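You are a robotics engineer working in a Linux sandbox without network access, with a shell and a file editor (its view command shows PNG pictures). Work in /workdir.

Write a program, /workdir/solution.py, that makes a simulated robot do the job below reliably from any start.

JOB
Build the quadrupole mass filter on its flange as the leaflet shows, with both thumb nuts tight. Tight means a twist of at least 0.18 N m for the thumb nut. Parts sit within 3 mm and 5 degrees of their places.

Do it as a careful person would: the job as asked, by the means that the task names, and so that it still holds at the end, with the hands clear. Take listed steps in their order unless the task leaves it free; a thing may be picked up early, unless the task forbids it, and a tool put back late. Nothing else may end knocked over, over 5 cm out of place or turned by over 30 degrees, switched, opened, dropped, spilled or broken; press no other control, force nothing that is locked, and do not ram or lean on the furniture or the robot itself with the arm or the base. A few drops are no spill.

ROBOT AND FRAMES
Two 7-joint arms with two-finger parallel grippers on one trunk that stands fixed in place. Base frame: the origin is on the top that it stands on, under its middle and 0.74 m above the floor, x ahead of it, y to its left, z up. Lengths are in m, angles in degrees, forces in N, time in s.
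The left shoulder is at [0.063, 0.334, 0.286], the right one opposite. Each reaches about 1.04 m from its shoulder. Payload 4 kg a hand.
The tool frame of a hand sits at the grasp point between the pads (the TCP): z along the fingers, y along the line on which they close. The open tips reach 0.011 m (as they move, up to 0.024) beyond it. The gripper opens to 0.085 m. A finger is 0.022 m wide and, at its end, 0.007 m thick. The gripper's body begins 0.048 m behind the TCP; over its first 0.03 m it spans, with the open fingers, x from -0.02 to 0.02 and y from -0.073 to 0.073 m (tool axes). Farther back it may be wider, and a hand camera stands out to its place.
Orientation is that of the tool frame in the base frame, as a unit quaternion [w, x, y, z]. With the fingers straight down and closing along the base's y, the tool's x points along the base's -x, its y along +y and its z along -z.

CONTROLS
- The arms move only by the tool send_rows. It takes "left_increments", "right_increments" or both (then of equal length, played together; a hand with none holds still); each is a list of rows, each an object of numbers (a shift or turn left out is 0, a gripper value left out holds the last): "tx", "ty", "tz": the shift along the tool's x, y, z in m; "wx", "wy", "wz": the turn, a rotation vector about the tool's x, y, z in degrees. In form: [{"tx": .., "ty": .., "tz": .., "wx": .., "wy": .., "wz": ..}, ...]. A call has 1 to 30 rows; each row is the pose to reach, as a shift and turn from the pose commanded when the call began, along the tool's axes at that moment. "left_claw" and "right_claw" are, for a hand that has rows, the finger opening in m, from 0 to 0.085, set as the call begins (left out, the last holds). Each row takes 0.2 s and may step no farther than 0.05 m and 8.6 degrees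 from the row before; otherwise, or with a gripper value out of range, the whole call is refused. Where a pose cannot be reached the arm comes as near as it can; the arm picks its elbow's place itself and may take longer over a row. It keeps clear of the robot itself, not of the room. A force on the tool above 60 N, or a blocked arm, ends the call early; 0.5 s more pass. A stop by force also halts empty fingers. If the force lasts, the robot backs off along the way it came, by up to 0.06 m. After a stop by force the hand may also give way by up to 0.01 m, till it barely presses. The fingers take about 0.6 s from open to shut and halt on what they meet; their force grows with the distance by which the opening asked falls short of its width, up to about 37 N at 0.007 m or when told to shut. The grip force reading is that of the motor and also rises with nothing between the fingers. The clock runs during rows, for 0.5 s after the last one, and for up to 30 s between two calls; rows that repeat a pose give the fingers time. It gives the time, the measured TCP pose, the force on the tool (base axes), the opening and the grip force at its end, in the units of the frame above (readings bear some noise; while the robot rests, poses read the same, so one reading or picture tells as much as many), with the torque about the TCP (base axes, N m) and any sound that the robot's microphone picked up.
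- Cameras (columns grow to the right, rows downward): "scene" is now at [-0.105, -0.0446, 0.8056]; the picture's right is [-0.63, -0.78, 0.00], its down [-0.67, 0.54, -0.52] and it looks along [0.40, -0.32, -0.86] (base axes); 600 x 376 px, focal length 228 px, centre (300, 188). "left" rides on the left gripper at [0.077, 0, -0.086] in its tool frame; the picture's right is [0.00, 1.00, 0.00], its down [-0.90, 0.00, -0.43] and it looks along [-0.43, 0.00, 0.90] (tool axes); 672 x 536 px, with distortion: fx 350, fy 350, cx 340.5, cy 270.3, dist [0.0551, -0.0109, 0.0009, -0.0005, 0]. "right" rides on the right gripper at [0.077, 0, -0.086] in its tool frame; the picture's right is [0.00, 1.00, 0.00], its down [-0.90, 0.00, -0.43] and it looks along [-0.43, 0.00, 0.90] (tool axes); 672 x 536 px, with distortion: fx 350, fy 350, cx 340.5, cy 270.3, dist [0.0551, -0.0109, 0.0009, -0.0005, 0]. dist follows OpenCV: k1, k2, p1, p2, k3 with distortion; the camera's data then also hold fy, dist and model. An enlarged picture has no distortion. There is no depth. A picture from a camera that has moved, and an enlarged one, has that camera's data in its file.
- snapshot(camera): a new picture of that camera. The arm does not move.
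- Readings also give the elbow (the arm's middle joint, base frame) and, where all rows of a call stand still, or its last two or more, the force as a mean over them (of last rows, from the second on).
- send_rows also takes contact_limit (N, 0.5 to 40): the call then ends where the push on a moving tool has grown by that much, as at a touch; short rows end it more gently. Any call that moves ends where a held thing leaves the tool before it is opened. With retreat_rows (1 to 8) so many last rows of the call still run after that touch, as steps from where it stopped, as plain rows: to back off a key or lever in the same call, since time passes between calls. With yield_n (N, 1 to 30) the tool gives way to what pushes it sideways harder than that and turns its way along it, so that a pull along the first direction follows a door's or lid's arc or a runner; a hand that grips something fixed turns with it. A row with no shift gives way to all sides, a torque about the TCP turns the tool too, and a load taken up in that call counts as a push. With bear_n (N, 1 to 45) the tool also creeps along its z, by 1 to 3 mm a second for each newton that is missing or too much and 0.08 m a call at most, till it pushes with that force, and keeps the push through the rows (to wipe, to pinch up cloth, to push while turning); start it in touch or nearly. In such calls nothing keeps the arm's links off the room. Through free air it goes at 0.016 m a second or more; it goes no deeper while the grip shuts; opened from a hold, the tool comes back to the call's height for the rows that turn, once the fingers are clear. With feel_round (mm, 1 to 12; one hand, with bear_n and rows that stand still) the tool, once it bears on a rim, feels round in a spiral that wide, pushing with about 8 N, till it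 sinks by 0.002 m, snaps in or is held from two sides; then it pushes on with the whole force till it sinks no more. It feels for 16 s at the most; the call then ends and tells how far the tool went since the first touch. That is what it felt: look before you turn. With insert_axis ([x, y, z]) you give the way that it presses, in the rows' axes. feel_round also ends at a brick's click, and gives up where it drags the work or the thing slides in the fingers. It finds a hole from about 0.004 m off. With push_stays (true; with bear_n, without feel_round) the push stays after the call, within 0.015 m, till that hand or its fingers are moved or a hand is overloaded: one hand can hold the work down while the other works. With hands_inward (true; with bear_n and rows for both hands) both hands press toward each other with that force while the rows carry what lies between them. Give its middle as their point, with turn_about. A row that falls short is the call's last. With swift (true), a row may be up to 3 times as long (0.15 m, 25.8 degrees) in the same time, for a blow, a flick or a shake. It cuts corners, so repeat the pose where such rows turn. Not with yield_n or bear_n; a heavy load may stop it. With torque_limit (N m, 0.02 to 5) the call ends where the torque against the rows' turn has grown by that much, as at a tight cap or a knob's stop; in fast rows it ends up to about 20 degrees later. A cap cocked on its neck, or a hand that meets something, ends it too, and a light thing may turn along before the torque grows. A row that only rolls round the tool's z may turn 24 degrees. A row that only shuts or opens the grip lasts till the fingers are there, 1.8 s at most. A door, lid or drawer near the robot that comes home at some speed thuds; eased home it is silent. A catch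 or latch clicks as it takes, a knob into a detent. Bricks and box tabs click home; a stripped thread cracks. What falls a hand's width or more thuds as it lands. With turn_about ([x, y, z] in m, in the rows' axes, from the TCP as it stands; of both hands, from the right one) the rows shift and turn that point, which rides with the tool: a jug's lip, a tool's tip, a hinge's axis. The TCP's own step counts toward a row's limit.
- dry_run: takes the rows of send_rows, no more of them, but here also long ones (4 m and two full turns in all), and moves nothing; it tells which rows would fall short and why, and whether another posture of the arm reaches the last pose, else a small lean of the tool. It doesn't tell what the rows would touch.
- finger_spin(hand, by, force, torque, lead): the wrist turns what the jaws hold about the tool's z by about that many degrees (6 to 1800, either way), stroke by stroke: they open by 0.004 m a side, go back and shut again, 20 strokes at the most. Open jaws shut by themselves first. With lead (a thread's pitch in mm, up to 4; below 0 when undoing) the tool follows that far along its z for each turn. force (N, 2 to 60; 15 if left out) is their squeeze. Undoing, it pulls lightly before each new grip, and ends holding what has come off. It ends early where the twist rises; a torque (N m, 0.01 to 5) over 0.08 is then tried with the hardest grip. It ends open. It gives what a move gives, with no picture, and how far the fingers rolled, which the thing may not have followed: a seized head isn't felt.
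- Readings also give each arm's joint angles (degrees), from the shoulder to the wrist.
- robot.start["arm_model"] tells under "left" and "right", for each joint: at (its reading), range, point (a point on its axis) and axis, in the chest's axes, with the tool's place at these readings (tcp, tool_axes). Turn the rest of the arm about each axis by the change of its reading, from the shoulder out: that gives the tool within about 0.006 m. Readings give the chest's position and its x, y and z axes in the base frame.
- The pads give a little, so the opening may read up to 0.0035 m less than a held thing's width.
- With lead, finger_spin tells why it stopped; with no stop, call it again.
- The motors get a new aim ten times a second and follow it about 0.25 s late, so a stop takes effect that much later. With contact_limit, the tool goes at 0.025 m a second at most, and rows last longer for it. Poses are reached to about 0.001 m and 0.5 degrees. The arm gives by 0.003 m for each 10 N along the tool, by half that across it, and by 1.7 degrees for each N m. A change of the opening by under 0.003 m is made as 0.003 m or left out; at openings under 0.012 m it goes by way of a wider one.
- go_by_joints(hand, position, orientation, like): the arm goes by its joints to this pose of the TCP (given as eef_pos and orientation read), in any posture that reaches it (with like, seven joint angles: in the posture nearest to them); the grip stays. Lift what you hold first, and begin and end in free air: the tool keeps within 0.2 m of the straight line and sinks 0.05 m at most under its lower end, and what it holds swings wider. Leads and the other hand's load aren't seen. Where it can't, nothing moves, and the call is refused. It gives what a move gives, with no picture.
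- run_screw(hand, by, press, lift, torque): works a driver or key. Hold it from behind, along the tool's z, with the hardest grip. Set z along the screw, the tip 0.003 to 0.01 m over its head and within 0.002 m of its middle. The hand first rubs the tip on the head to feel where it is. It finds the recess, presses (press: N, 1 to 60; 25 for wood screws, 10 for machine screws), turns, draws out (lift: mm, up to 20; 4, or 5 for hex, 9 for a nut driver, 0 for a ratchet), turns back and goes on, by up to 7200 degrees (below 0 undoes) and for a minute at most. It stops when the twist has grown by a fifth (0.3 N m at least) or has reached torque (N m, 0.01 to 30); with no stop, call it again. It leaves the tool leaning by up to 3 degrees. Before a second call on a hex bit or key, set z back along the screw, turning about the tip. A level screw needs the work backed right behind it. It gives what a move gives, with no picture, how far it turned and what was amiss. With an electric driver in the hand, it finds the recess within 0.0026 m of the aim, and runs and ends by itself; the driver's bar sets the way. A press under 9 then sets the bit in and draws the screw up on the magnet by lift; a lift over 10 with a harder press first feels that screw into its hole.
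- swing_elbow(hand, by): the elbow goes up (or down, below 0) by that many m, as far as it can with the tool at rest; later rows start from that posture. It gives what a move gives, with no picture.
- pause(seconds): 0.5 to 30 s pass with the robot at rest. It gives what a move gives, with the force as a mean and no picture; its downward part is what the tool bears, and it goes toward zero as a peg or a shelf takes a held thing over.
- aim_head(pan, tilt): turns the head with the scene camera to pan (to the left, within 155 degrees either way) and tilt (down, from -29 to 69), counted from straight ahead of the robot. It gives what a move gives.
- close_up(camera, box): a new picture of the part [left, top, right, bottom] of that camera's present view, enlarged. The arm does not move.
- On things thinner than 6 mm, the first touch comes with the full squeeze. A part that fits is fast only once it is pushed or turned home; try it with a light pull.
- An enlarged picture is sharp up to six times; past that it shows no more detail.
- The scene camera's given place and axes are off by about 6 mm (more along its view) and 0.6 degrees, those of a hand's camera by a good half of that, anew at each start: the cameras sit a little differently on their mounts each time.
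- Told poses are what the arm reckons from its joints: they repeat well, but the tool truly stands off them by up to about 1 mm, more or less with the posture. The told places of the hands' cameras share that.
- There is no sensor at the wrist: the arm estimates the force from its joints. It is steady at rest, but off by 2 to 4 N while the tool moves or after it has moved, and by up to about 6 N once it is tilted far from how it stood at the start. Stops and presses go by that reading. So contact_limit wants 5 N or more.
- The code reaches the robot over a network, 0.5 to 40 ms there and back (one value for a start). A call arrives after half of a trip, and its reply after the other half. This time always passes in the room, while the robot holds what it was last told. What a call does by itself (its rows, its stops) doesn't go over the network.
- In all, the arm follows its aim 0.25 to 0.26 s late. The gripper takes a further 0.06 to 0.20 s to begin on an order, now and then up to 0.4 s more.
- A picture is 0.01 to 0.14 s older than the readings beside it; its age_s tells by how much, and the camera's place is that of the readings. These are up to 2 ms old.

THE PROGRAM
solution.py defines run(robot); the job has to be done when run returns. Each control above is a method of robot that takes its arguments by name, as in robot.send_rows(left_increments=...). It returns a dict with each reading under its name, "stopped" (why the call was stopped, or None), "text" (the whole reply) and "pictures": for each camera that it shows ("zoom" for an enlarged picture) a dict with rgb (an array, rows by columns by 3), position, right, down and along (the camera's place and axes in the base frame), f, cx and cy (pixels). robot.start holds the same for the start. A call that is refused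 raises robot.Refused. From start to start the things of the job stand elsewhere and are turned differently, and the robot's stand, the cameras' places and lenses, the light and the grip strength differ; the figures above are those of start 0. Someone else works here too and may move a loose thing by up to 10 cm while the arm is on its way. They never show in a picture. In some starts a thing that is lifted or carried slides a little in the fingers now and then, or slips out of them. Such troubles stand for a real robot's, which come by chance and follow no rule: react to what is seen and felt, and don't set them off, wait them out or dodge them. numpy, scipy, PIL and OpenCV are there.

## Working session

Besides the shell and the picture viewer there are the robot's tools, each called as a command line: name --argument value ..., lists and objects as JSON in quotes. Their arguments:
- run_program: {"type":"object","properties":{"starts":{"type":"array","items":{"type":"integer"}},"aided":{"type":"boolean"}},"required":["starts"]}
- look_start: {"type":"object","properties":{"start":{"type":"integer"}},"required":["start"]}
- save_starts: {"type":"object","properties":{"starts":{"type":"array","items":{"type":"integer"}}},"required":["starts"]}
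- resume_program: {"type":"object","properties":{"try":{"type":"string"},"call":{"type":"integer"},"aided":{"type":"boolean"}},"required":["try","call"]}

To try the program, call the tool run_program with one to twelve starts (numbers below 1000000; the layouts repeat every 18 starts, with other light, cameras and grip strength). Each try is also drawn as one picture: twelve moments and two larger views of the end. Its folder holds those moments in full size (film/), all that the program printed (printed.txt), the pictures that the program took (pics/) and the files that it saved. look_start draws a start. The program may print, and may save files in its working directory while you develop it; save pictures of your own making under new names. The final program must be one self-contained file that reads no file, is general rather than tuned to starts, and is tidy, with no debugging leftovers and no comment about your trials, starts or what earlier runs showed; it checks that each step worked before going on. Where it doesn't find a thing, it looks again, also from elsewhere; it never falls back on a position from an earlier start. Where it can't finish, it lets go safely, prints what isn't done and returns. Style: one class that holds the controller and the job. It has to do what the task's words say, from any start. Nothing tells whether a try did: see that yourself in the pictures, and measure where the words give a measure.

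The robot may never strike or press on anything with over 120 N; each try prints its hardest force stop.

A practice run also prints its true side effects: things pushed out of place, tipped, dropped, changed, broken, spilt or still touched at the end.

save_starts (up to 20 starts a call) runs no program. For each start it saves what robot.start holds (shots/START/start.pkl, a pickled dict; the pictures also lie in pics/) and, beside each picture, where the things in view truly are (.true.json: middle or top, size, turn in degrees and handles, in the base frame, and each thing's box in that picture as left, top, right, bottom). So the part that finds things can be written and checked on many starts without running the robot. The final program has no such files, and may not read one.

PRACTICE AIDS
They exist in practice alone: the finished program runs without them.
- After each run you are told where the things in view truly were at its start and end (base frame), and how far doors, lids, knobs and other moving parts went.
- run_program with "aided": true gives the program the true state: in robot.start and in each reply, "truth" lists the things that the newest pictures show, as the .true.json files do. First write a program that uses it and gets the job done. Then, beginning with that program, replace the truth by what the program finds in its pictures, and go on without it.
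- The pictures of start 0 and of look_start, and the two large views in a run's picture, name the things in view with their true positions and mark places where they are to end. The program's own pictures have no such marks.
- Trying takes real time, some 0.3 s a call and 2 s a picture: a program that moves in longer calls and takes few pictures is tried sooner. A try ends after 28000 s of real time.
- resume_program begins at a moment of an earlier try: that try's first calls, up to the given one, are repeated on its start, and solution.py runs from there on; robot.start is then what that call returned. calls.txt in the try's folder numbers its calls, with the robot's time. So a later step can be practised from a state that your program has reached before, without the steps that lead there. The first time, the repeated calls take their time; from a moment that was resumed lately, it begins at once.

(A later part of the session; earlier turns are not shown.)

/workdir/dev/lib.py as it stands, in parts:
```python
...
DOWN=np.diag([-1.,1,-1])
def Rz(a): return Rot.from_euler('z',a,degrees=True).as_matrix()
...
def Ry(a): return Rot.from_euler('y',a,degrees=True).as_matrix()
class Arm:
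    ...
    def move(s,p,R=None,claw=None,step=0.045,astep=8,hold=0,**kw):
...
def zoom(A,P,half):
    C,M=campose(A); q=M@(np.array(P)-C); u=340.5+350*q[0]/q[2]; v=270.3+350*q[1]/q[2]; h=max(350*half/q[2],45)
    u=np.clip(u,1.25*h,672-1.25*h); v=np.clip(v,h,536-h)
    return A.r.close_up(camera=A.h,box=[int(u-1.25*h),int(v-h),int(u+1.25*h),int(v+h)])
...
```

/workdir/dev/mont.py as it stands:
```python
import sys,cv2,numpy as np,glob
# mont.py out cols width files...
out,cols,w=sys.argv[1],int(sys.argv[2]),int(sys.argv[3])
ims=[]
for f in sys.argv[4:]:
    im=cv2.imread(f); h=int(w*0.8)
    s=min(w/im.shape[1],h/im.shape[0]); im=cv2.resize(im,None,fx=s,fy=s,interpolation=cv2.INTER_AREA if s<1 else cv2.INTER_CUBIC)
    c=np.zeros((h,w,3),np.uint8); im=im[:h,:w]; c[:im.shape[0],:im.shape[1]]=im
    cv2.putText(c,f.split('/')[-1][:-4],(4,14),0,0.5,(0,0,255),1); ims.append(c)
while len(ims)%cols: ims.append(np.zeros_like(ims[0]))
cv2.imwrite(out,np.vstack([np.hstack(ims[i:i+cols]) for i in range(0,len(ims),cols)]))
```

```bash
cd /workdir; ls runs/007_start4; head -12 runs/007_start4/printed.txt | cut -c1-220; python3 -c "
import pickle,cv2,numpy as np
log=pickle.load(open('runs/007_start4/log.pkl','rb'))
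for i,(t,h,l,p) in enumerate(log):
    cv2.imwrite(f'view/g{i:02d}_{t}.png',p['rgb'][...,::-1])
print([(i,l[0],round(l[3]['f']),l[3]['rgb'].shape[:2]) for i,l in enumerate(log)])
"; python3 dev/mont.py view/a.png 3 560 view/g0[03]_* view/g1[0-1]_* view/g1[7-9]_* view/g2[01]_*
```

```text
calls.txt
film
film.png
log.pkl
pics
printed.txt
solution.py
(0, 0, 0.32) t 6.6 cmd [ 0.3717 -0.19    0.2365] pos [0.3715, -0.1902, 0.2363] q [0.0, 0.0, 1.0, 0.0] F [-0.7, 0.4, 2.1] T [0.0, -0.12, 0.04] w 0.0851 0.0 J [84.7, 21.3, 80.2, 112.0, -23.0, 66.0, -175.4]
(60, 0, 0.32) t 9.2 cmd [ 0.3758 -0.1972  0.2365] pos [0.3759, -0.1973, 0.2364] q [0.001, -0.501, 0.866, -0.002] F [0.0, 1.1, -0.8] T [-0.17, -0.02, 0.01] w 0.0851 0.2 J [76.7, 15.3, 66.8, 111.8, -15.6, 62.7, -123.2]
(120, 0, 0.32) t 11.8 cmd [ 0.3842 -0.1972  0.2365] pos [0.3842, -0.1975, 0.2362] q [0.002, 0.866, -0.5, 0.0] F [-1.4, 2.1, 0.2] T [-0.29, -0.15, 0.03] w 0.0851 0.1 J [63.6, 13.2, 50.4, 110.0, -11.2, 62.2, -68.6]
(180, 0, 0.32) t 14.5 cmd [ 0.3883 -0.19    0.2365] pos [0.3882, -0.1904, 0.2363] q [0.0, 1.0, 0.0, 0.0] F [-2.1, 1.4, -0.9] T [-0.25, -0.4, -0.01] w 0.0851 0.1 J [55.3, 12.5, 39.4, 108.9, -8.9, 61.7, -12.4]
(180, 0, 0.4) t 15.9 cmd [ 0.4097 -0.19    0.3136] pos [0.409, -0.1898, 0.3135] q [0.0, 1.0, -0.001, 0.0] F [1.2, 1.2, -1.4] T [-0.21, 0.08, 0.0] w 0.0851 0.1 J [54.0, 10.7, 39.3, 95.5, -6.9, 76.2, -13.6]
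(180, 25, 0.32) t 17.7 cmd [ 0.4816 -0.19    0.2121] pos [0.4811, -0.1904, 0.2111] q [0.0, 0.976, -0.001, -0.217] F [-0.3, 1.9, -0.2] T [-0.34, -0.01, 0.15] w 0.0851 0.0 J [31.9, 43.8, 35.5, 70.9, -23.6, 97.8, 2.9]
(240, 0, 0.32) t 20.5 cmd [ 0.3842 -0.1828  0.2365] pos [0.384, -0.1833, 0.2363] q [-0.001, 0.866, 0.499, 0.002] F [1.2, 1.5, 0.2] T [-0.23, 0.16, -0.03] w 0.0851 0.0 J [44.0, 11.0, 23.8, 108.9, -5.2, 60.8, 41.9]
(300, 0, 0.32) t 23.1 cmd [ 0.3758 -0.1828  0.2365] pos [0.3756, -0.1828, 0.2364] q [0.002, 0.501, 0.866, 0.001] F [1.4, 3.0, 0.1] T [-0.37, 0.14, 0.03] w 0.0851 0.0 J [39.4, 9.9, 17.0, 109.9, -3.2, 60.5, 98.8]
(180, -15, 0.36) t 27.3 cmd [ 0.3308 -0.19    0.271 ] pos [0.331, -0.1905, 0.2706] q [0.002, 0.991, 0.001, 0.132] F [1.7, 1.5, -1.3] T [-0.07, 0.3, -0.14] w 0.0851 0.0 J [41.8, -6.7, 5.0, 122.0, 12.2, 53.1, -43.0]
(180, 0, 0.32) t 28.8 cmd [ 0.3883 -0.19    0.2365] pos [0.3881, -0.1901, 0.2359] q [0.002, 1.0, 0.002, 0.001] F [-1.0, 1.3, -0.3] T [-0.19, -0.22, 0.07] w 0.0851 0.0 J [37.5, 11.1, 17.3, 108.4, -3.5, 60.9, -18.6]
 t 35.0 cmd [ 0.6791 -0.189   0.1738] pos [0.6779, -0.1892, 0.1732] q [0.001, 0.992, -0.001, -0.129] F [-0.9, 1.6, 0.8] T [-0.26, -0.34, 0.08] w 0.0851 0.1 J [11.2, 75.4, -34.6, 1.2, 31.1, 118.0, -13.2]
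 t 38.6 cmd [ 0.654  -0.176   0.1753] pos [0.6543, -0.176, 0.1752] q [-0.001, 0.707, -0.707, 0.001] F [1.0, 1.4, 0.0] T [-0.17, 0.19, 0.01] w 0.0851 0.0 J [5.4, 49.5, -21.5, 57.4, 16.7, 75.7, -113.9]
[(0, 'F', 1136, (538, 672)), (1, 'F', 1136, (538, 672)), (2, 'F', 1136, (538, 672)), (3, 'F', 1136, (538, 672)), (4, 'F', 1412, (538, 672)), (5, 'F', 1136, (538, 672)), (6, 'F', 1136, (538, 672)), (7, 'F', 1136, (538, 672)), (8, 'F', 1269, (538, 672)), (9, 'F', 1136, (538, 672)), (10, 'stud', 2101, (538, 672)), (11, 'stud', 2098, (538, 672)), (12, 'B', 586, (538, 672)), (13, 'rod', 1283, (538, 672)), (14, 'sleeve', 2096, (538, 672)), (15, 'spacer', 2088, (538, 672)), (16, 'nut', 2114, (538, 672)), (17, 'B', 586, (538, 672)), (18, 'rod', 1349, (538, 672)), (19, 'sleeve', 1986, (538, 672)), (20, 'spacer', 2106, (538, 672)), (21, 'nut', 2121, (538, 672)), (22, 'F', 1136, (538, 672)), (23, 'F', 1136, (538, 672)), (24, 'F', 1136, (538, 672)), (25, 'F', 1412, (538, 672)), (26, 'F', 1136, (538, 672)), (27, 'F', 1136, (538, 672)), (28, 'F', 1136, (538, 672)), (29, 'LB', 498, (538, 672)), (30, 'ent', 1048, (538, 672)), (31, 'white', 1451, (538, 672)), (32, 'pink', 1451, (538, 672)), (33, 'exit', 1034, (538, 672)), (34, 'LB', 498, (538, 672)), (35, 'ent', 1305, (538, 672)), (36, 'white', 1369, (538, 672)), (37, 'pink', 1238, (538, 672)), (38, 'exit', 1151, (538, 672))]
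```

View /workdir/view/a.png

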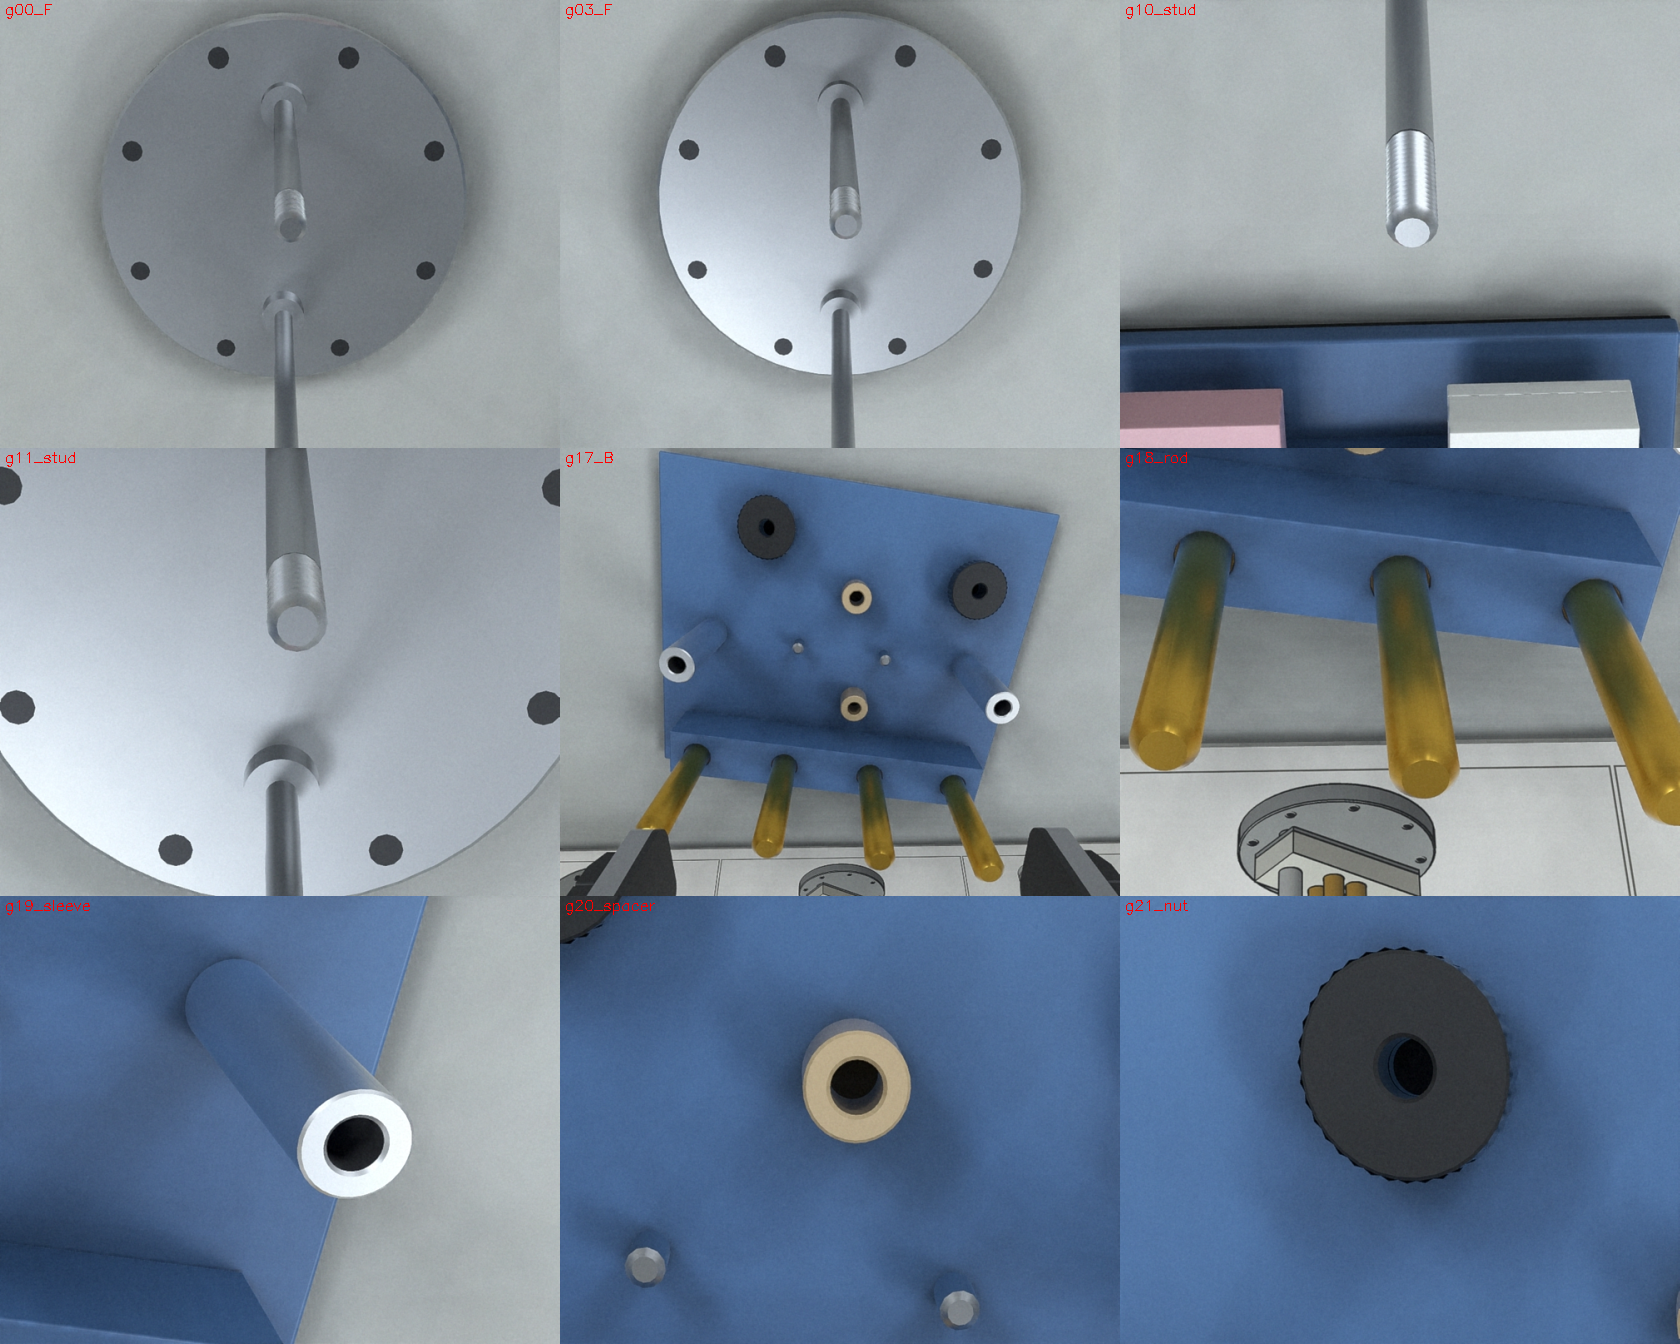

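```bash
cd /workdir; cat > dev/cal1.py <<'EOF'
import pickle,cv2,numpy as np,sys
from scipy.optimize import least_squares
from scipy.ndimage import map_coordinates
from scipy.spatial.transform import Rotation as Rot
log=pickle.load(open('runs/007_start4/log.pkl','rb'))
def cam(p):
    M=np.array([p['right'],p['down'],p['along']]); return Rot.from_matrix(M).as_matrix(),np.array(p['position'])
def proj(p,M,C,P):
    q=(P-C)@M.T; return np.c_[p['cx']+p['f']*q[:,0]/q[:,2],p['cy']+p['f']*q[:,1]/q[:,2]]
ang=np.radians(22.5+45*np.arange(8))
def dots(r,z): return np.c_[r*np.cos(ang),r*np.sin(ang),np.full(8,z)]
obs=[]
for i,(t,h,l,p) in enumerate(log):
    if t!='F': continue
    g=cv2.GaussianBlur(p['rgb'].astype(np.float32).mean(2),(0,0),0.8)
    M,C=cam(p); uv=proj(p,M,C,dots(0.052,0.014)+[0.38,-0.19,0])
    bh=cv2.morphologyEx(g,cv2.MORPH_CLOSE,cv2.getStructuringElement(cv2.MORPH_ELLIPSE,(41,41)))
    n,lab,st,ce=cv2.connectedComponentsWithStats(((g/bh)<0.7).astype(np.uint8))
    ok=[k for k in range(1,n) if 200<st[k,4]<900 and st[k,4]>0.7*st[k,2]*st[k,3]]
    pts=[];idx=[];rad=[]
    for j in range(8):
        k=min(ok,key=lambda k:np.linalg.norm(ce[k]-uv[j]))
        if np.linalg.norm(ce[k]-uv[j])>40: continue
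        c=ce[k]; a=np.linspace(0,2*np.pi,48,endpoint=False); rr=np.arange(5,20,0.1)
        X=c[0]+np.cos(a)[:,None]*rr; Y=c[1]+np.sin(a)[:,None]*rr
        v=map_coordinates(g,[Y,X],order=3); d=np.gradient(v,axis=1); w=np.clip(d-0.5*d.max(1,keepdims=True),0,None); r=(w*rr).sum(1)/w.sum(1)
        e=cv2.fitEllipse(np.c_[c[0]+np.cos(a)*r,c[1]+np.sin(a)*r].astype(np.float32))
        pts.append(e[0]); idx.append(j); rad.append(max(e[1])/2/p['f']*np.linalg.norm(dots(0.052,0.014)[j]+[0.38,-0.19,0]-C))
    obs.append((i,h,p,np.array(pts)+0.5,idx)); 
print('dot radius',np.mean(rad))
def true(p,x):
    M,C=cam(p); return Rot.from_rotvec(x[:3]).as_matrix()@M, C+M.T@x[3:6]
def res(x,per=None):
    out=[]
    P=dots(x[12],x[13])@Rot.from_rotvec([0,0,x[16]]).as_matrix().T+[x[14],x[15],0]
    for i,h,p,pts,idx in obs:
        M,C=true(p,x[:6] if h=='right' else x[6:12]); out.append((proj(p,M,C,P[idx])-pts).ravel())
    return out if per else np.concatenate(out)
x0=np.r_[np.zeros(12),0.052,0.014,0.38,-0.19,0]
s=least_squares(res,x0,x_scale=0.01); x=s.x
print('R',np.degrees(x[:3]),x[3:6]*1e3,'L',np.degrees(x[6:9]),x[9:12]*1e3,x[12:],'rms',np.sqrt(np.mean(s.fun**2)))
for (i,h,p,pts,idx),r in zip(obs,res(x,1)):
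    M,C=true(p,x[:6] if h=='right' else x[6:12])
    f=lambda y:(proj(p,M,C,dots(0.052,0)[idx]@Rot.from_rotvec(y[:3]).as_matrix().T+y[3:])-pts).ravel()
    t=least_squares(f,np.r_[0,0,0,0.38,-0.19,0.014],x_scale=0.01)
    print(i,h,len(idx),'rms %.2f'%np.sqrt(np.mean(r**2)),'pnp rms %.3f'%np.sqrt(np.mean(t.fun**2)),np.round(np.degrees(t.x[:3]),3),np.round((t.x[3:]-[0.38,-0.19,0])*1e3,2))
EOF
python3 dev/cal1.py
```

```text
dot radius 0.0033615736727539854
R [-0.12038928 -0.34813685 -0.45039603] [-3.1094773   4.59337789  1.86811698] L [-0.19177185  0.49293692 -0.23530161] [-0.32186922 -2.09019471 -2.01715167] [ 0.05218292  0.01732931  0.38004989 -0.18983416 -0.00339229] rms 1.0741051046104477
0 right 8 rms 1.55 pnp rms 0.027 [ 0.107  0.254 -0.2  ] [-0.77 -0.12 18.46]
1 right 7 rms 0.61 pnp rms 0.031 [-0.149  0.208 -0.188] [-0.26 -0.3  18.7 ]
2 right 7 rms 1.16 pnp rms 0.085 [-0.272  0.01  -0.193] [-0.2  -0.08 18.69]
3 right 8 rms 0.56 pnp rms 0.033 [-0.056 -0.198 -0.186] [ 0.15  0.16 18.59]
4 right 8 rms 0.37 pnp rms 0.021 [-0.054 -0.165 -0.188] [ 0.44  0.1  18.42]
5 right 8 rms 0.76 pnp rms 0.018 [-0.193 -0.258 -0.126] [ 0.91 -0.09 18.31]
6 right 7 rms 0.62 pnp rms 0.028 [ 0.155 -0.169 -0.191] [-0.04  0.42 18.59]
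7 right 7 rms 0.88 pnp rms 0.212 [ 0.269 -0.052 -0.133] [-0.44  0.49 18.56]
8 right 8 rms 0.91 pnp rms 0.051 [ 0.035 -0.333 -0.189] [-0.28  0.35 18.65]
9 right 8 rms 0.53 pnp rms 0.035 [-0.086 -0.22  -0.189] [ 0.17  0.11 18.56]
22 left 8 rms 0.72 pnp rms 0.027 [ 0.031 -0.022 -0.202] [ 0.08  0.32 18.  ]
23 left 7 rms 1.19 pnp rms 0.044 [ 0.036  0.004 -0.188] [ 0.33 -0.25 18.43]
24 left 7 rms 2.73 pnp rms 0.186 [ 0.    -0.074 -0.235] [ 1.24 -0.41 18.56]
25 left 8 rms 0.16 pnp rms 0.023 [ 0.036 -0.025 -0.181] [-0.21  0.15 18.23]
26 left 8 rms 0.88 pnp rms 0.329 [ 0.233 -0.129 -0.13 ] [-0.38  0.33 18.19]
27 left 8 rms 1.46 pnp rms 0.025 [-0.023 -0.013 -0.207] [ 0.09  0.86 18.46]
28 left 8 rms 0.69 pnp rms 0.028 [ 0.026 -0.006 -0.199] [-0.04  0.35 18.31]
```

```bash
cd /workdir; cat >> dev/cal1.py <<'EOF'
print()
meas=[]
for (i,h,p,pts,idx) in obs:
    M,C=cam(p)
    f=lambda y:(proj(p,M,C,dots(0.052,0)[idx]@Rot.from_rotvec(y[:3]).as_matrix().T+y[3:])-pts).ravel()
    t=least_squares(f,np.r_[0,0,0,0.38,-0.19,0.014],x_scale=0.01,loss='cauchy',f_scale=0.05)
    meas.append((i,h,p,M@Rot.from_rotvec(t.x[:3]).as_matrix(),M@(t.x[3:]-C)))
for hand in ('right','left'):
    def r2(x):
        o=[]
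        for i,h,p,Rc,tc in meas:
            if h!=hand: continue
            M,C=true(p,x[:6]); o.append(np.r_[Rot.from_matrix(M.T@Rc).as_rotvec(degrees=True)-x[6:9],(C+M.T@tc*x[12]-x[9:12])*1e3])
        return np.array(o)
    for fix in (1,0):
        s=least_squares(lambda x:np.r_[(r2(x)/[.03,.03,.03,.4,.4,.4]).ravel(),(x[12]-1)*1e5*fix],np.r_[np.zeros(9),0.38,-0.19,0.018,1],x_scale=0.01)
        print(hand,np.degrees(s.x[:3]),s.x[3:6]*1e3,s.x[6:9],s.x[9:12],s.x[12])
        if fix: print(np.round(r2(s.x),3)); np.save(f'dev/he_{hand}.npy',s.x[:6])
EOF
python3 dev/cal1.py | tail -n +20; python3 dev/mont.py view/a.png 2 672 view/g3[5-8]_*
```

```text
right [ 0.0766456  -0.3394615  -0.16729923] [-2.72126712  3.04216911  3.54931481] [ 0.02659145 -0.05916709  0.07224627] [ 0.37976571 -0.1899106   0.01663704] 0.9999999987043591
[[-0.047  0.122 -0.021 -0.174 -0.157 -0.088]
 [-0.082  0.055 -0.01   0.115 -0.064  0.169]
 [-0.006  0.051 -0.007 -0.216  0.12   0.149]
 [ 0.045  0.044 -0.007  0.013  0.018  0.039]
 [ 0.053  0.091 -0.009  0.044  0.043 -0.059]
 [ 0.005  0.    -0.027  0.003 -0.228  0.096]
 [ 0.038  0.112 -0.015  0.064  0.006  0.06 ]
 [-0.04  -0.323  0.094  0.152  0.05  -0.429]
 [ 0.016 -0.179  0.012 -0.041  0.249  0.046]
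 [ 0.018  0.026 -0.011  0.04  -0.036  0.017]]
right [ 0.07664474 -0.33946141 -0.16729955] [-2.72047382  3.02469949  3.64837256] [ 0.02659142 -0.05916744  0.07224595] [ 0.37976602 -0.18991072  0.01664127] 0.9996801071039735
left [-0.05961535  0.32198441 -0.01019444] [-1.03187582 -2.49404385 -0.87469847] [ 0.07051385 -0.14102599  0.07280801] [ 0.38080216 -0.18964045  0.01741877] 0.9999999939428375
[[ 0.016 -0.008  0.002  0.103 -0.021 -0.424]
 [ 0.1    0.088  0.01  -0.072  0.117 -0.006]
 [-0.022 -0.129 -0.078  0.101 -0.084  0.474]
 [ 0.028 -0.009  0.024 -0.014 -0.011 -0.128]
 [-0.008  0.061  0.039 -0.034 -0.011  0.152]
 [-0.131 -0.008 -0.003 -0.068 -0.004  0.04 ]
 [ 0.017  0.005  0.006 -0.016  0.014 -0.109]]
left [-0.05962149  0.32198272 -0.01019192] [-1.02821847 -2.57999895 -0.32128042] [ 0.07051302 -0.14102173  0.07281099] [ 0.38079879 -0.18963827  0.01744241] 0.9982309010254058
```

View /workdir/view/a.png

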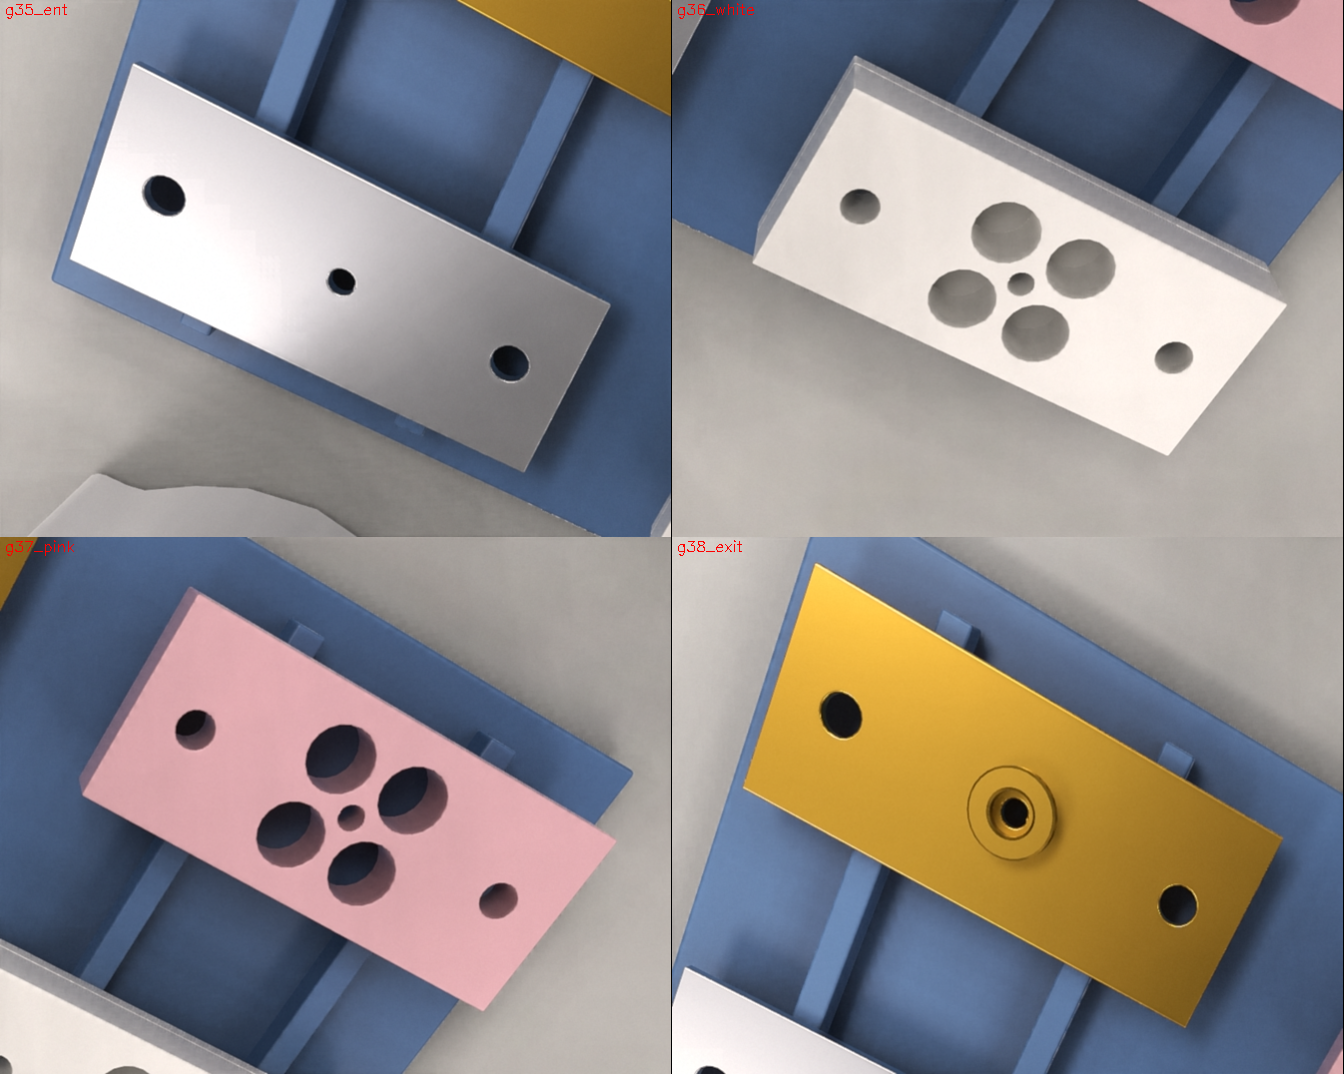

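```bash
cd /workdir; cat > dev/geo1.py <<'EOF'
import pickle,cv2,numpy as np
from scipy.optimize import least_squares
from scipy.ndimage import map_coordinates
from scipy.spatial.transform import Rotation as Rot
log=pickle.load(open('runs/007_start4/log.pkl','rb'))
he={h:np.load(f'dev/he_{h}.npy') for h in ('left','right')}
def cam(i):
    t,h,l,p=log[i]; M=Rot.from_matrix(np.array([p['right'],p['down'],p['along']])).as_matrix(); x=he[h]
    return p,Rot.from_rotvec(x[:3]).as_matrix()@M, np.array(p['position'])+M.T@x[3:6]
def proj(i,P):
    p,M,C=cam(i); q=(P-C)@M.T; return np.stack([p['cx']-.5+p['f']*q[...,0]/q[...,2],p['cy']-.5+p['f']*q[...,1]/q[...,2]],-1)
def rect(i,c,yaw,hx,hy,res=1e-4):
    X,Y=np.meshgrid(np.arange(-hx,hx,res),np.arange(-hy,hy,res)); R=Rot.from_euler('z',yaw,degrees=True).as_matrix()
    uv=proj(i,np.stack([X,Y,0*X],-1)@R.T+c).astype(np.float32)
    return cv2.remap(log[i][3]['rgb'],uv[...,0],uv[...,1],cv2.INTER_CUBIC)
def circ(im,c,r0,w=8):
    g=cv2.GaussianBlur(im.astype(np.float32),(0,0),1)
    for it in range(4):
        a=np.linspace(0,2*np.pi,90,endpoint=False); rr=r0+np.arange(-w,w,0.1)
        X=c[0]+np.cos(a)[:,None]*rr; Y=c[1]+np.sin(a)[:,None]*rr
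        d=sum(np.gradient(map_coordinates(g[...,k],[Y,X],order=3),axis=1)**2 for k in range(3)); r=rr[d.argmax(1)]
        P=np.c_[c[0]+np.cos(a)*r,c[1]+np.sin(a)*r]
        s=least_squares(lambda x:np.linalg.norm(P-x[:2],axis=1)-x[2],np.r_[c,r0],loss='cauchy',f_scale=0.5).x; c=s[:2]; r0=s[2]; w=max(3,w*0.6)
    return s
if __name__=='__main__':
  for ids,c in (((30,35),[0.047,-0.225,0.019]),((31,36),[0.167,-0.222,0.032]),((32,37),[0.165,-0.146,0.028]),((33,38),[0.045,-0.149,0.019])):
    for i in ids:
        im=rect(i,np.array(c)+[0.0008,0.0003,0.001],2,0.055,0.028); cv2.imwrite(f'view/r{i}.png',im[...,::-1])
        H=[(-32,0,3.6),(32,0,3.6),(0,0,2.5)]+([(8*a,8*b,6.5) for a in(-1,1) for b in(-1,1)] if i in(31,36,32,37) else [])
        o=np.array([circ(im,np.array([550+10*x,280+10*y]),10*r,14) for x,y,r in H])/10; o[:,:2]-=o[:2,:2].mean(0)
        print(i,log[i][0],np.round(o,2).tolist())
  for i,c,H in ((19,[0.589,-0.18,0.072],(3.6,7)),(14,[0.589,-0.18,0.072],(3.6,7)),(20,[0.648,-0.217,0.023],(3.6,7)),(21,[0.688,-0.246,0.023],(3.6,12))):
    im=rect(i,np.array(c),0,0.015,0.015,0.00005); cv2.imwrite(f'view/r{i}.png',im[...,::-1])
    for r in H:
        s=circ(im,np.array([300.,300]),20*r,16); print(i,log[i][0],np.round(s/20,2))
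        a=np.linspace(0,2*np.pi,90); rr=np.arange(2.6,13 if i==21 else 7.7,0.1)
    pr=np.median(map_coordinates(im.mean(2),[s[1]+np.sin(a)[:,None]*rr*20,s[0]+np.cos(a)[:,None]*rr*20]),0); print(dict(zip(np.round(rr,1).tolist(),pr.astype(int).tolist())))
  # stud tips
  for i in (10,11):
    im=rect(i,np.array([0.37977+(-0.032 if i==10 else 0.032),-0.18991,0.1535]),0,0.008,0.008,0.00005); cv2.imwrite(f'view/r{i}.png',im[...,::-1]); print(i,np.round(circ(im,np.array([160.,160]),40,10)/20-[8,8,0],2))
EOF
python3 dev/geo1.py;  python3 dev/mont.py view/a.png 3 400 view/r1[0149].png view/r2[01].png
```

```text
30 ent [[-33.97, 0.17, 3.63], [33.97, -0.17, 3.62], [0.0, 0.0, 2.52]]
35 ent [[-33.98, 0.19, 3.66], [33.98, -0.19, 3.63], [-0.03, 0.0, 2.54]]
31 white [[-32.66, -0.14, 3.6], [32.66, 0.14, 3.6], [-1.4, 0.33, 2.48], [-9.37, -7.61, 6.36], [-9.27, 8.39, 6.36], [6.62, -7.7, 6.35], [6.72, 8.29, 6.36]]
36 white [[-34.04, 0.23, 3.61], [34.04, -0.23, 3.62], [-0.04, 0.0, 2.5], [-8.07, -7.94, 6.37], [-7.98, 8.08, 6.36], [7.96, -8.05, 6.36], [8.04, 7.97, 6.36]]
32 pink [[-33.22, 0.09, 4.69], [33.22, -0.09, 3.6], [-0.83, 0.07, 2.49], [-8.83, -7.86, 6.35], [-8.74, 8.14, 6.35], [7.16, -7.96, 6.34], [7.25, 8.06, 6.35]]
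37 pink [[-32.7, 0.29, 3.82], [32.7, -0.29, 3.61], [-1.37, -0.1, 2.49], [-9.4, -8.05, 6.33], [-9.31, 7.98, 6.34], [6.63, -8.14, 6.34], [6.72, 7.89, 6.34]]
33 exit [[-32.78, 0.25, 3.77], [32.78, -0.25, 3.62], [-1.23, -0.09, 2.54]]
38 exit [[-33.98, 0.21, 3.68], [33.98, -0.21, 3.64], [-0.03, 0.01, 2.56]]
19 sleeve [14.88 14.8   3.57]
19 sleeve [14.81 14.86  6.93]
{2.6: 26, 2.7: 27, 2.8: 29, 2.9: 30, 3.0: 29, 3.1: 31, 3.2: 34, 3.3: 28, 3.4: 54, 3.5: 128, 3.6: 147, 3.7: 175, 3.8: 200, 3.9: 227, 4.0: 242, 4.1: 244, 4.2: 246, 4.3: 247, 4.4: 249, 4.5: 249, 4.6: 248, 4.7: 248, 4.8: 248, 4.9: 248, 5.0: 249, 5.1: 248, 5.2: 247, 5.3: 247, 5.4: 248, 5.5: 248, 5.6: 248, 5.7: 248, 5.8: 249, 5.9: 248, 6.0: 248, 6.1: 248, 6.2: 249, 6.3: 248, 6.4: 246, 6.5: 246, 6.6: 241, 6.7: 221, 6.8: 205, 6.9: 176, 7.0: 154, 7.1: 135, 7.2: 127, 7.3: 132, 7.4: 132, 7.5: 133, 7.6: 135}
14 sleeve [14.15 14.43  3.43]
14 sleeve [14.03 14.43  7.01]
{2.6: 31, 2.7: 31, 2.8: 31, 2.9: 32, 3.0: 31, 3.1: 32, 3.2: 33, 3.3: 37, 3.4: 89, 3.5: 162, 3.6: 193, 3.7: 203, 3.8: 219, 3.9: 238, 4.0: 237, 4.1: 238, 4.2: 239, 4.3: 240, 4.4: 240, 4.5: 240, 4.6: 241, 4.7: 241, 4.8: 240, 4.9: 240, 5.0: 240, 5.1: 240, 5.2: 240, 5.3: 240, 5.4: 240, 5.5: 240, 5.6: 240, 5.7: 240, 5.8: 241, 5.9: 240, 6.0: 240, 6.1: 239, 6.2: 240, 6.3: 238, 6.4: 237, 6.5: 237, 6.6: 236, 6.7: 231, 6.8: 212, 6.9: 197, 7.0: 171, 7.1: 171, 7.2: 172, 7.3: 174, 7.4: 176, 7.5: 175, 7.6: 175}
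20 spacer [14.51 15.48  3.44]
20 spacer [14.5  15.48  7.02]
{2.6: 21, 2.7: 33, 2.8: 39, 2.9: 42, 3.0: 44, 3.1: 46, 3.2: 48, 3.3: 45, 3.4: 69, 3.5: 128, 3.6: 144, 3.7: 136, 3.8: 136, 3.9: 139, 4.0: 158, 4.1: 166, 4.2: 164, 4.3: 164, 4.4: 164, 4.5: 165, 4.6: 165, 4.7: 165, 4.8: 164, 4.9: 164, 5.0: 164, 5.1: 164, 5.2: 164, 5.3: 164, 5.4: 164, 5.5: 164, 5.6: 164, 5.7: 164, 5.8: 164, 5.9: 164, 6.0: 164, 6.1: 164, 6.2: 164, 6.3: 164, 6.4: 164, 6.5: 165, 6.6: 158, 6.7: 141, 6.8: 136, 6.9: 146, 7.0: 125, 7.1: 82, 7.2: 79, 7.3: 82, 7.4: 82, 7.5: 82, 7.6: 82}
21 nut [14.9  14.54  3.64]
21 nut [14.76 14.75 12.78]
{2.6: 21, 2.7: 21, 2.8: 30, 2.9: 31, 3.0: 33, 3.1: 32, 3.2: 34, 3.3: 38, 3.4: 39, 3.5: 40, 3.6: 39, 3.7: 40, 3.8: 39, 3.9: 49, 4.0: 55, 4.1: 54, 4.2: 54, 4.3: 54, 4.4: 54, 4.5: 54, 4.6: 54, 4.7: 53, 4.8: 53, 4.9: 53, 5.0: 54, 5.1: 54, 5.2: 54, 5.3: 54, 5.4: 54, 5.5: 54, 5.6: 54, 5.7: 54, 5.8: 53, 5.9: 53, 6.0: 53, 6.1: 54, 6.2: 54, 6.3: 54, 6.4: 54, 6.5: 54, 6.6: 54, 6.7: 54, 6.8: 54, 6.9: 54, 7.0: 54, 7.1: 54, 7.2: 54, 7.3: 54, 7.4: 54, 7.5: 54, 7.6: 53, 7.7: 54, 7.8: 55, 7.9: 54, 8.0: 54, 8.1: 54, 8.2: 54, 8.3: 54, 8.4: 54, 8.5: 55, 8.6: 54, 8.7: 54, 8.8: 54, 8.9: 54, 9.0: 54, 9.1: 54, 9.2: 54, 9.3: 55, 9.4: 54, 9.5: 55, 9.6: 54, 9.7: 55, 9.8: 54, 9.9: 55, 10.0: 55, 10.1: 54, 10.2: 54, 10.3: 54, 10.4: 54, 10.5: 55, 10.6: 55, 10.7: 55, 10.8: 55, 10.9: 54, 11.0: 54, 11.1: 55, 11.2: 54, 11.3: 54, 11.4: 54, 11.5: 54, 11.6: 54, 11.7: 54, 11.8: 54, 11.9: 54, 12.0: 55, 12.1: 55, 12.2: 55, 12.3: 52, 12.4: 47, 12.5: 48, 12.6: 47, 12.7: 44, 12.8: 57, 12.9: 70}
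10 [-0.3   0.26  2.08]
11 [0.41 0.2  2.17]
```

View /workdir/view/a.png

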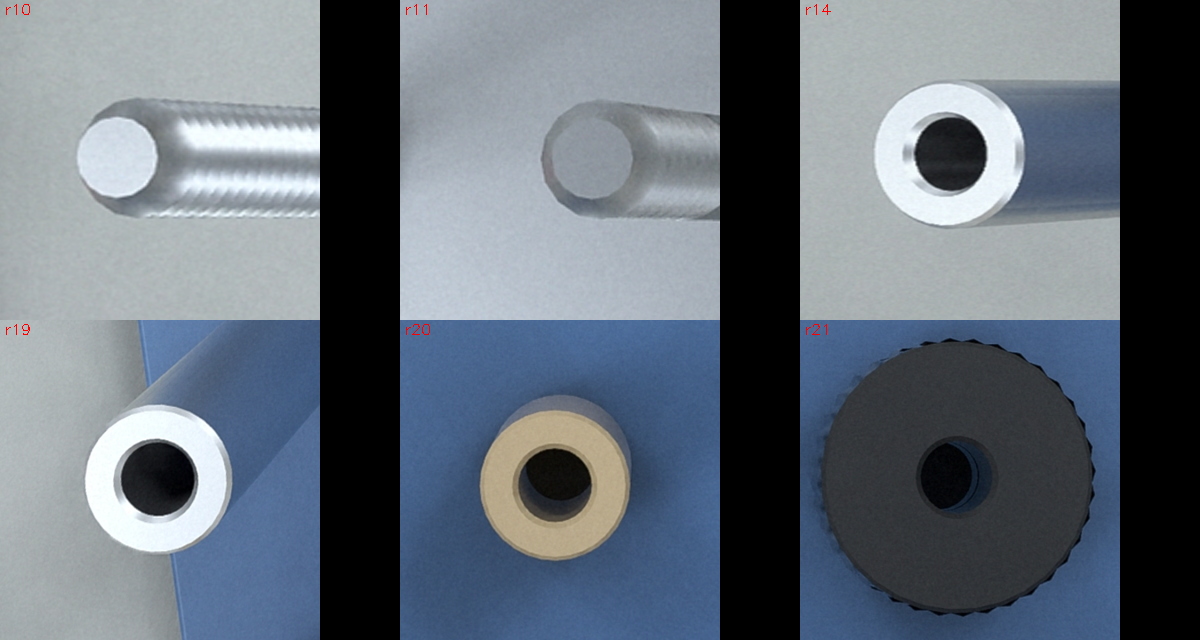

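```bash
cd /workdir
cat dev/lib.py > solution.py; cat >> solution.py <<'EOF'
def tip(w): return 0.0105+np.sqrt(0.05715**2-(w/2-0.0052)**2)-0.0433
def run(robot):
    A=Arm(robot); L=Arm(robot,'left'); log=[]
    T=robot.start['truth']
    def get(n): return [t for t in T if t['name']==n]
    def Z(X,tag,P,half):
        r=zoom(X,P,half); log.append((tag,X.h,{k:v for k,v in X.last.items() if k!='truth'},r['pictures']['zoom']))
    def sh(X,tag):
        l=X.last;h=X.h; print(tag,l['time'],'cmd',np.round(X.p*1e3,1),'pos',np.round(np.array(l[h+'_eef_pos'])*1e3,1),l[h+'_orientation'],'F',l[h+'_ft_force'],'w',l[h+'_gripper_width'],l[h+'_gripper_force'],l.get('sound',''))
    def fine(X,p,R,n=3):
        X.move(p,R,hold=1)
        for i in range(n):
            e=np.array(p)-X.last[X.h+'_eef_pos']; sh(X,'  fine')
            if np.abs(e).max()<0.00025: break
            X.move(X.p+e,hold=1)
    F=np.array([0.38,-0.19,0])
    def pick(X,t,w,depth,yaw,top=None):
        top=t['foot_top_z'][1] if top is None else top
        R=Rz(yaw)@DOWN; p=np.r_[t['centre'][:2],top-depth+tip(w)]
        X.move(np.r_[p[:2],0.22],R,claw=w+0.012); X.move(p+[0,0,0.03]); fine(X,p,R); X.move(X.p,claw=0,hold=5); sh(X,'grip')
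        Z(X,'in0',X.p+[0,0,-0.02],0.045 if w>0.03 else 0.02)
        X.move(X.p+[0,0,0.04],step=0.008); X.move(np.r_[p[:2],0.29]); sh(X,'lift')
    def place(X,O,xy,yaw,w,depth,h,entry,seat,floor=0):
        R=Rz(yaw)@DOWN; off=tip(w)+h-depth
        X.move(np.r_[xy,0.29],R); fine(X,np.r_[xy,entry+off+0.003],R)
        Z(X,'in1',X.p+[0,0,-0.02-h/2],0.045 if w>0.03 else 0.02+h/4); Z(O,'side',np.r_[xy,0.15],0.04)
        X.move(X.p-[0,0,0.009],step=0.001,contact_limit=6); sh(X,'entry')
        z=max(seat+off+0.003,floor)
        if not X.last['stopped']:
            X.move(np.r_[X.p[:2],z],step=0.005,contact_limit=8); sh(X,'slide')
        if not X.last['stopped'] and z>floor:
            X.move(X.p-[0,0,0.007],step=0.001,contact_limit=6); sh(X,'seat %.4f'%(seat+off))
        Z(O,'side2',[0.38,-0.19,0.13],0.11)
        X.move(X.p,claw=w+0.008,hold=4); sh(X,'open'); print(X.last['text'].split('\n')[-3:])
        X.move(np.r_[X.p[:2],0.29])
    L.move(L.p+[0,0,0.05]); L.move([0.4,0.0,0.35])
    def parkA(): A.move([0.38,-0.55,0.3],Rz(90)@DOWN); A.move([0.38,-0.52,0.2],Rz(90)@Ry(-50)@DOWN)
    def parkL(): L.move([0.3,0.1,0.35],DOWN); L.move([0.3,0.1,0.25],Rz(-75)@Ry(-40)@DOWN)
    parkA()
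    t=get('entrance lens')[0]; pick(L,t,0.04,0.007,t['yaw']); place(L,A,F[:2],0,0.04,0.007,0.003,0.153,0.024)
    t=get('white pole collar')[0]; pick(L,t,0.04,0.011,t['yaw']); place(L,A,F[:2],0,0.04,0.011,0.016,0.153,0.027)
    parkL(); A.move([0.45,-0.4,0.3],Rz(180)@DOWN)
    for t,s in zip(get('long sleeve'),(-1,1)):
        pick(A,t,0.014,0.014,180 if s<0 else 180); place(A,L,F[:2]+[s*0.034,0],180,0.014,0.014,0.064,0.153,0.043)
    pickle.dump(log,open('log.pkl','wb'))
    parkA(); L.move([0.3,0.1,0.35],DOWN)
    t=get('pink pole collar')[0]; pick(L,t,0.04,0.011,t['yaw']); place(L,A,F[:2],0,0.04,0.011,0.012,0.153,0.107)
    parkL(); A.move([0.45,-0.4,0.3],Rz(180)@DOWN)
    for t,s in zip(get('pole rod'),((1,1),(-1,1),(1,-1),(-1,-1))):
        pick(A,t,0.012,0.010,180); place(A,L,F[:2]+np.array(s)*0.008,180,0.012,0.010,0.1,0.119,0.031,floor=0.132+tip(0.012) if s[1]<0 else 0)
    for t,s in zip(get('short spacer'),(-1,1)):
        pick(A,t,0.014,0.010,90); place(A,L,F[:2]+[s*0.034,0],180,0.014,0.010,0.015,0.153,0.119)
    parkA(); L.move([0.3,0.1,0.35],DOWN)
    t=get('exit lens')[0]; pick(L,t,0.04,0.007,t['yaw'],0.019); place(L,A,F[:2],0,0.04,0.007,0.003,0.153,0.134)
    parkL(); A.move([0.45,-0.4,0.3],Rz(180)@DOWN)
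    t=get('thumb nut')[1]; pick(A,t,0.025,0.009,180)
    xy=F[:2]+[0.034,0]; A.move(np.r_[xy,0.29]); fine(A,np.r_[xy,0.153+0.006+tip(0.025)+0.003],A.R); Z(A,'in1',A.p+[0,0,-0.025],0.025); Z(L,'side',np.r_[xy,0.15],0.04)
    pickle.dump(log,open('log.pkl','wb'))
EOF
```

```text
(no output)
```

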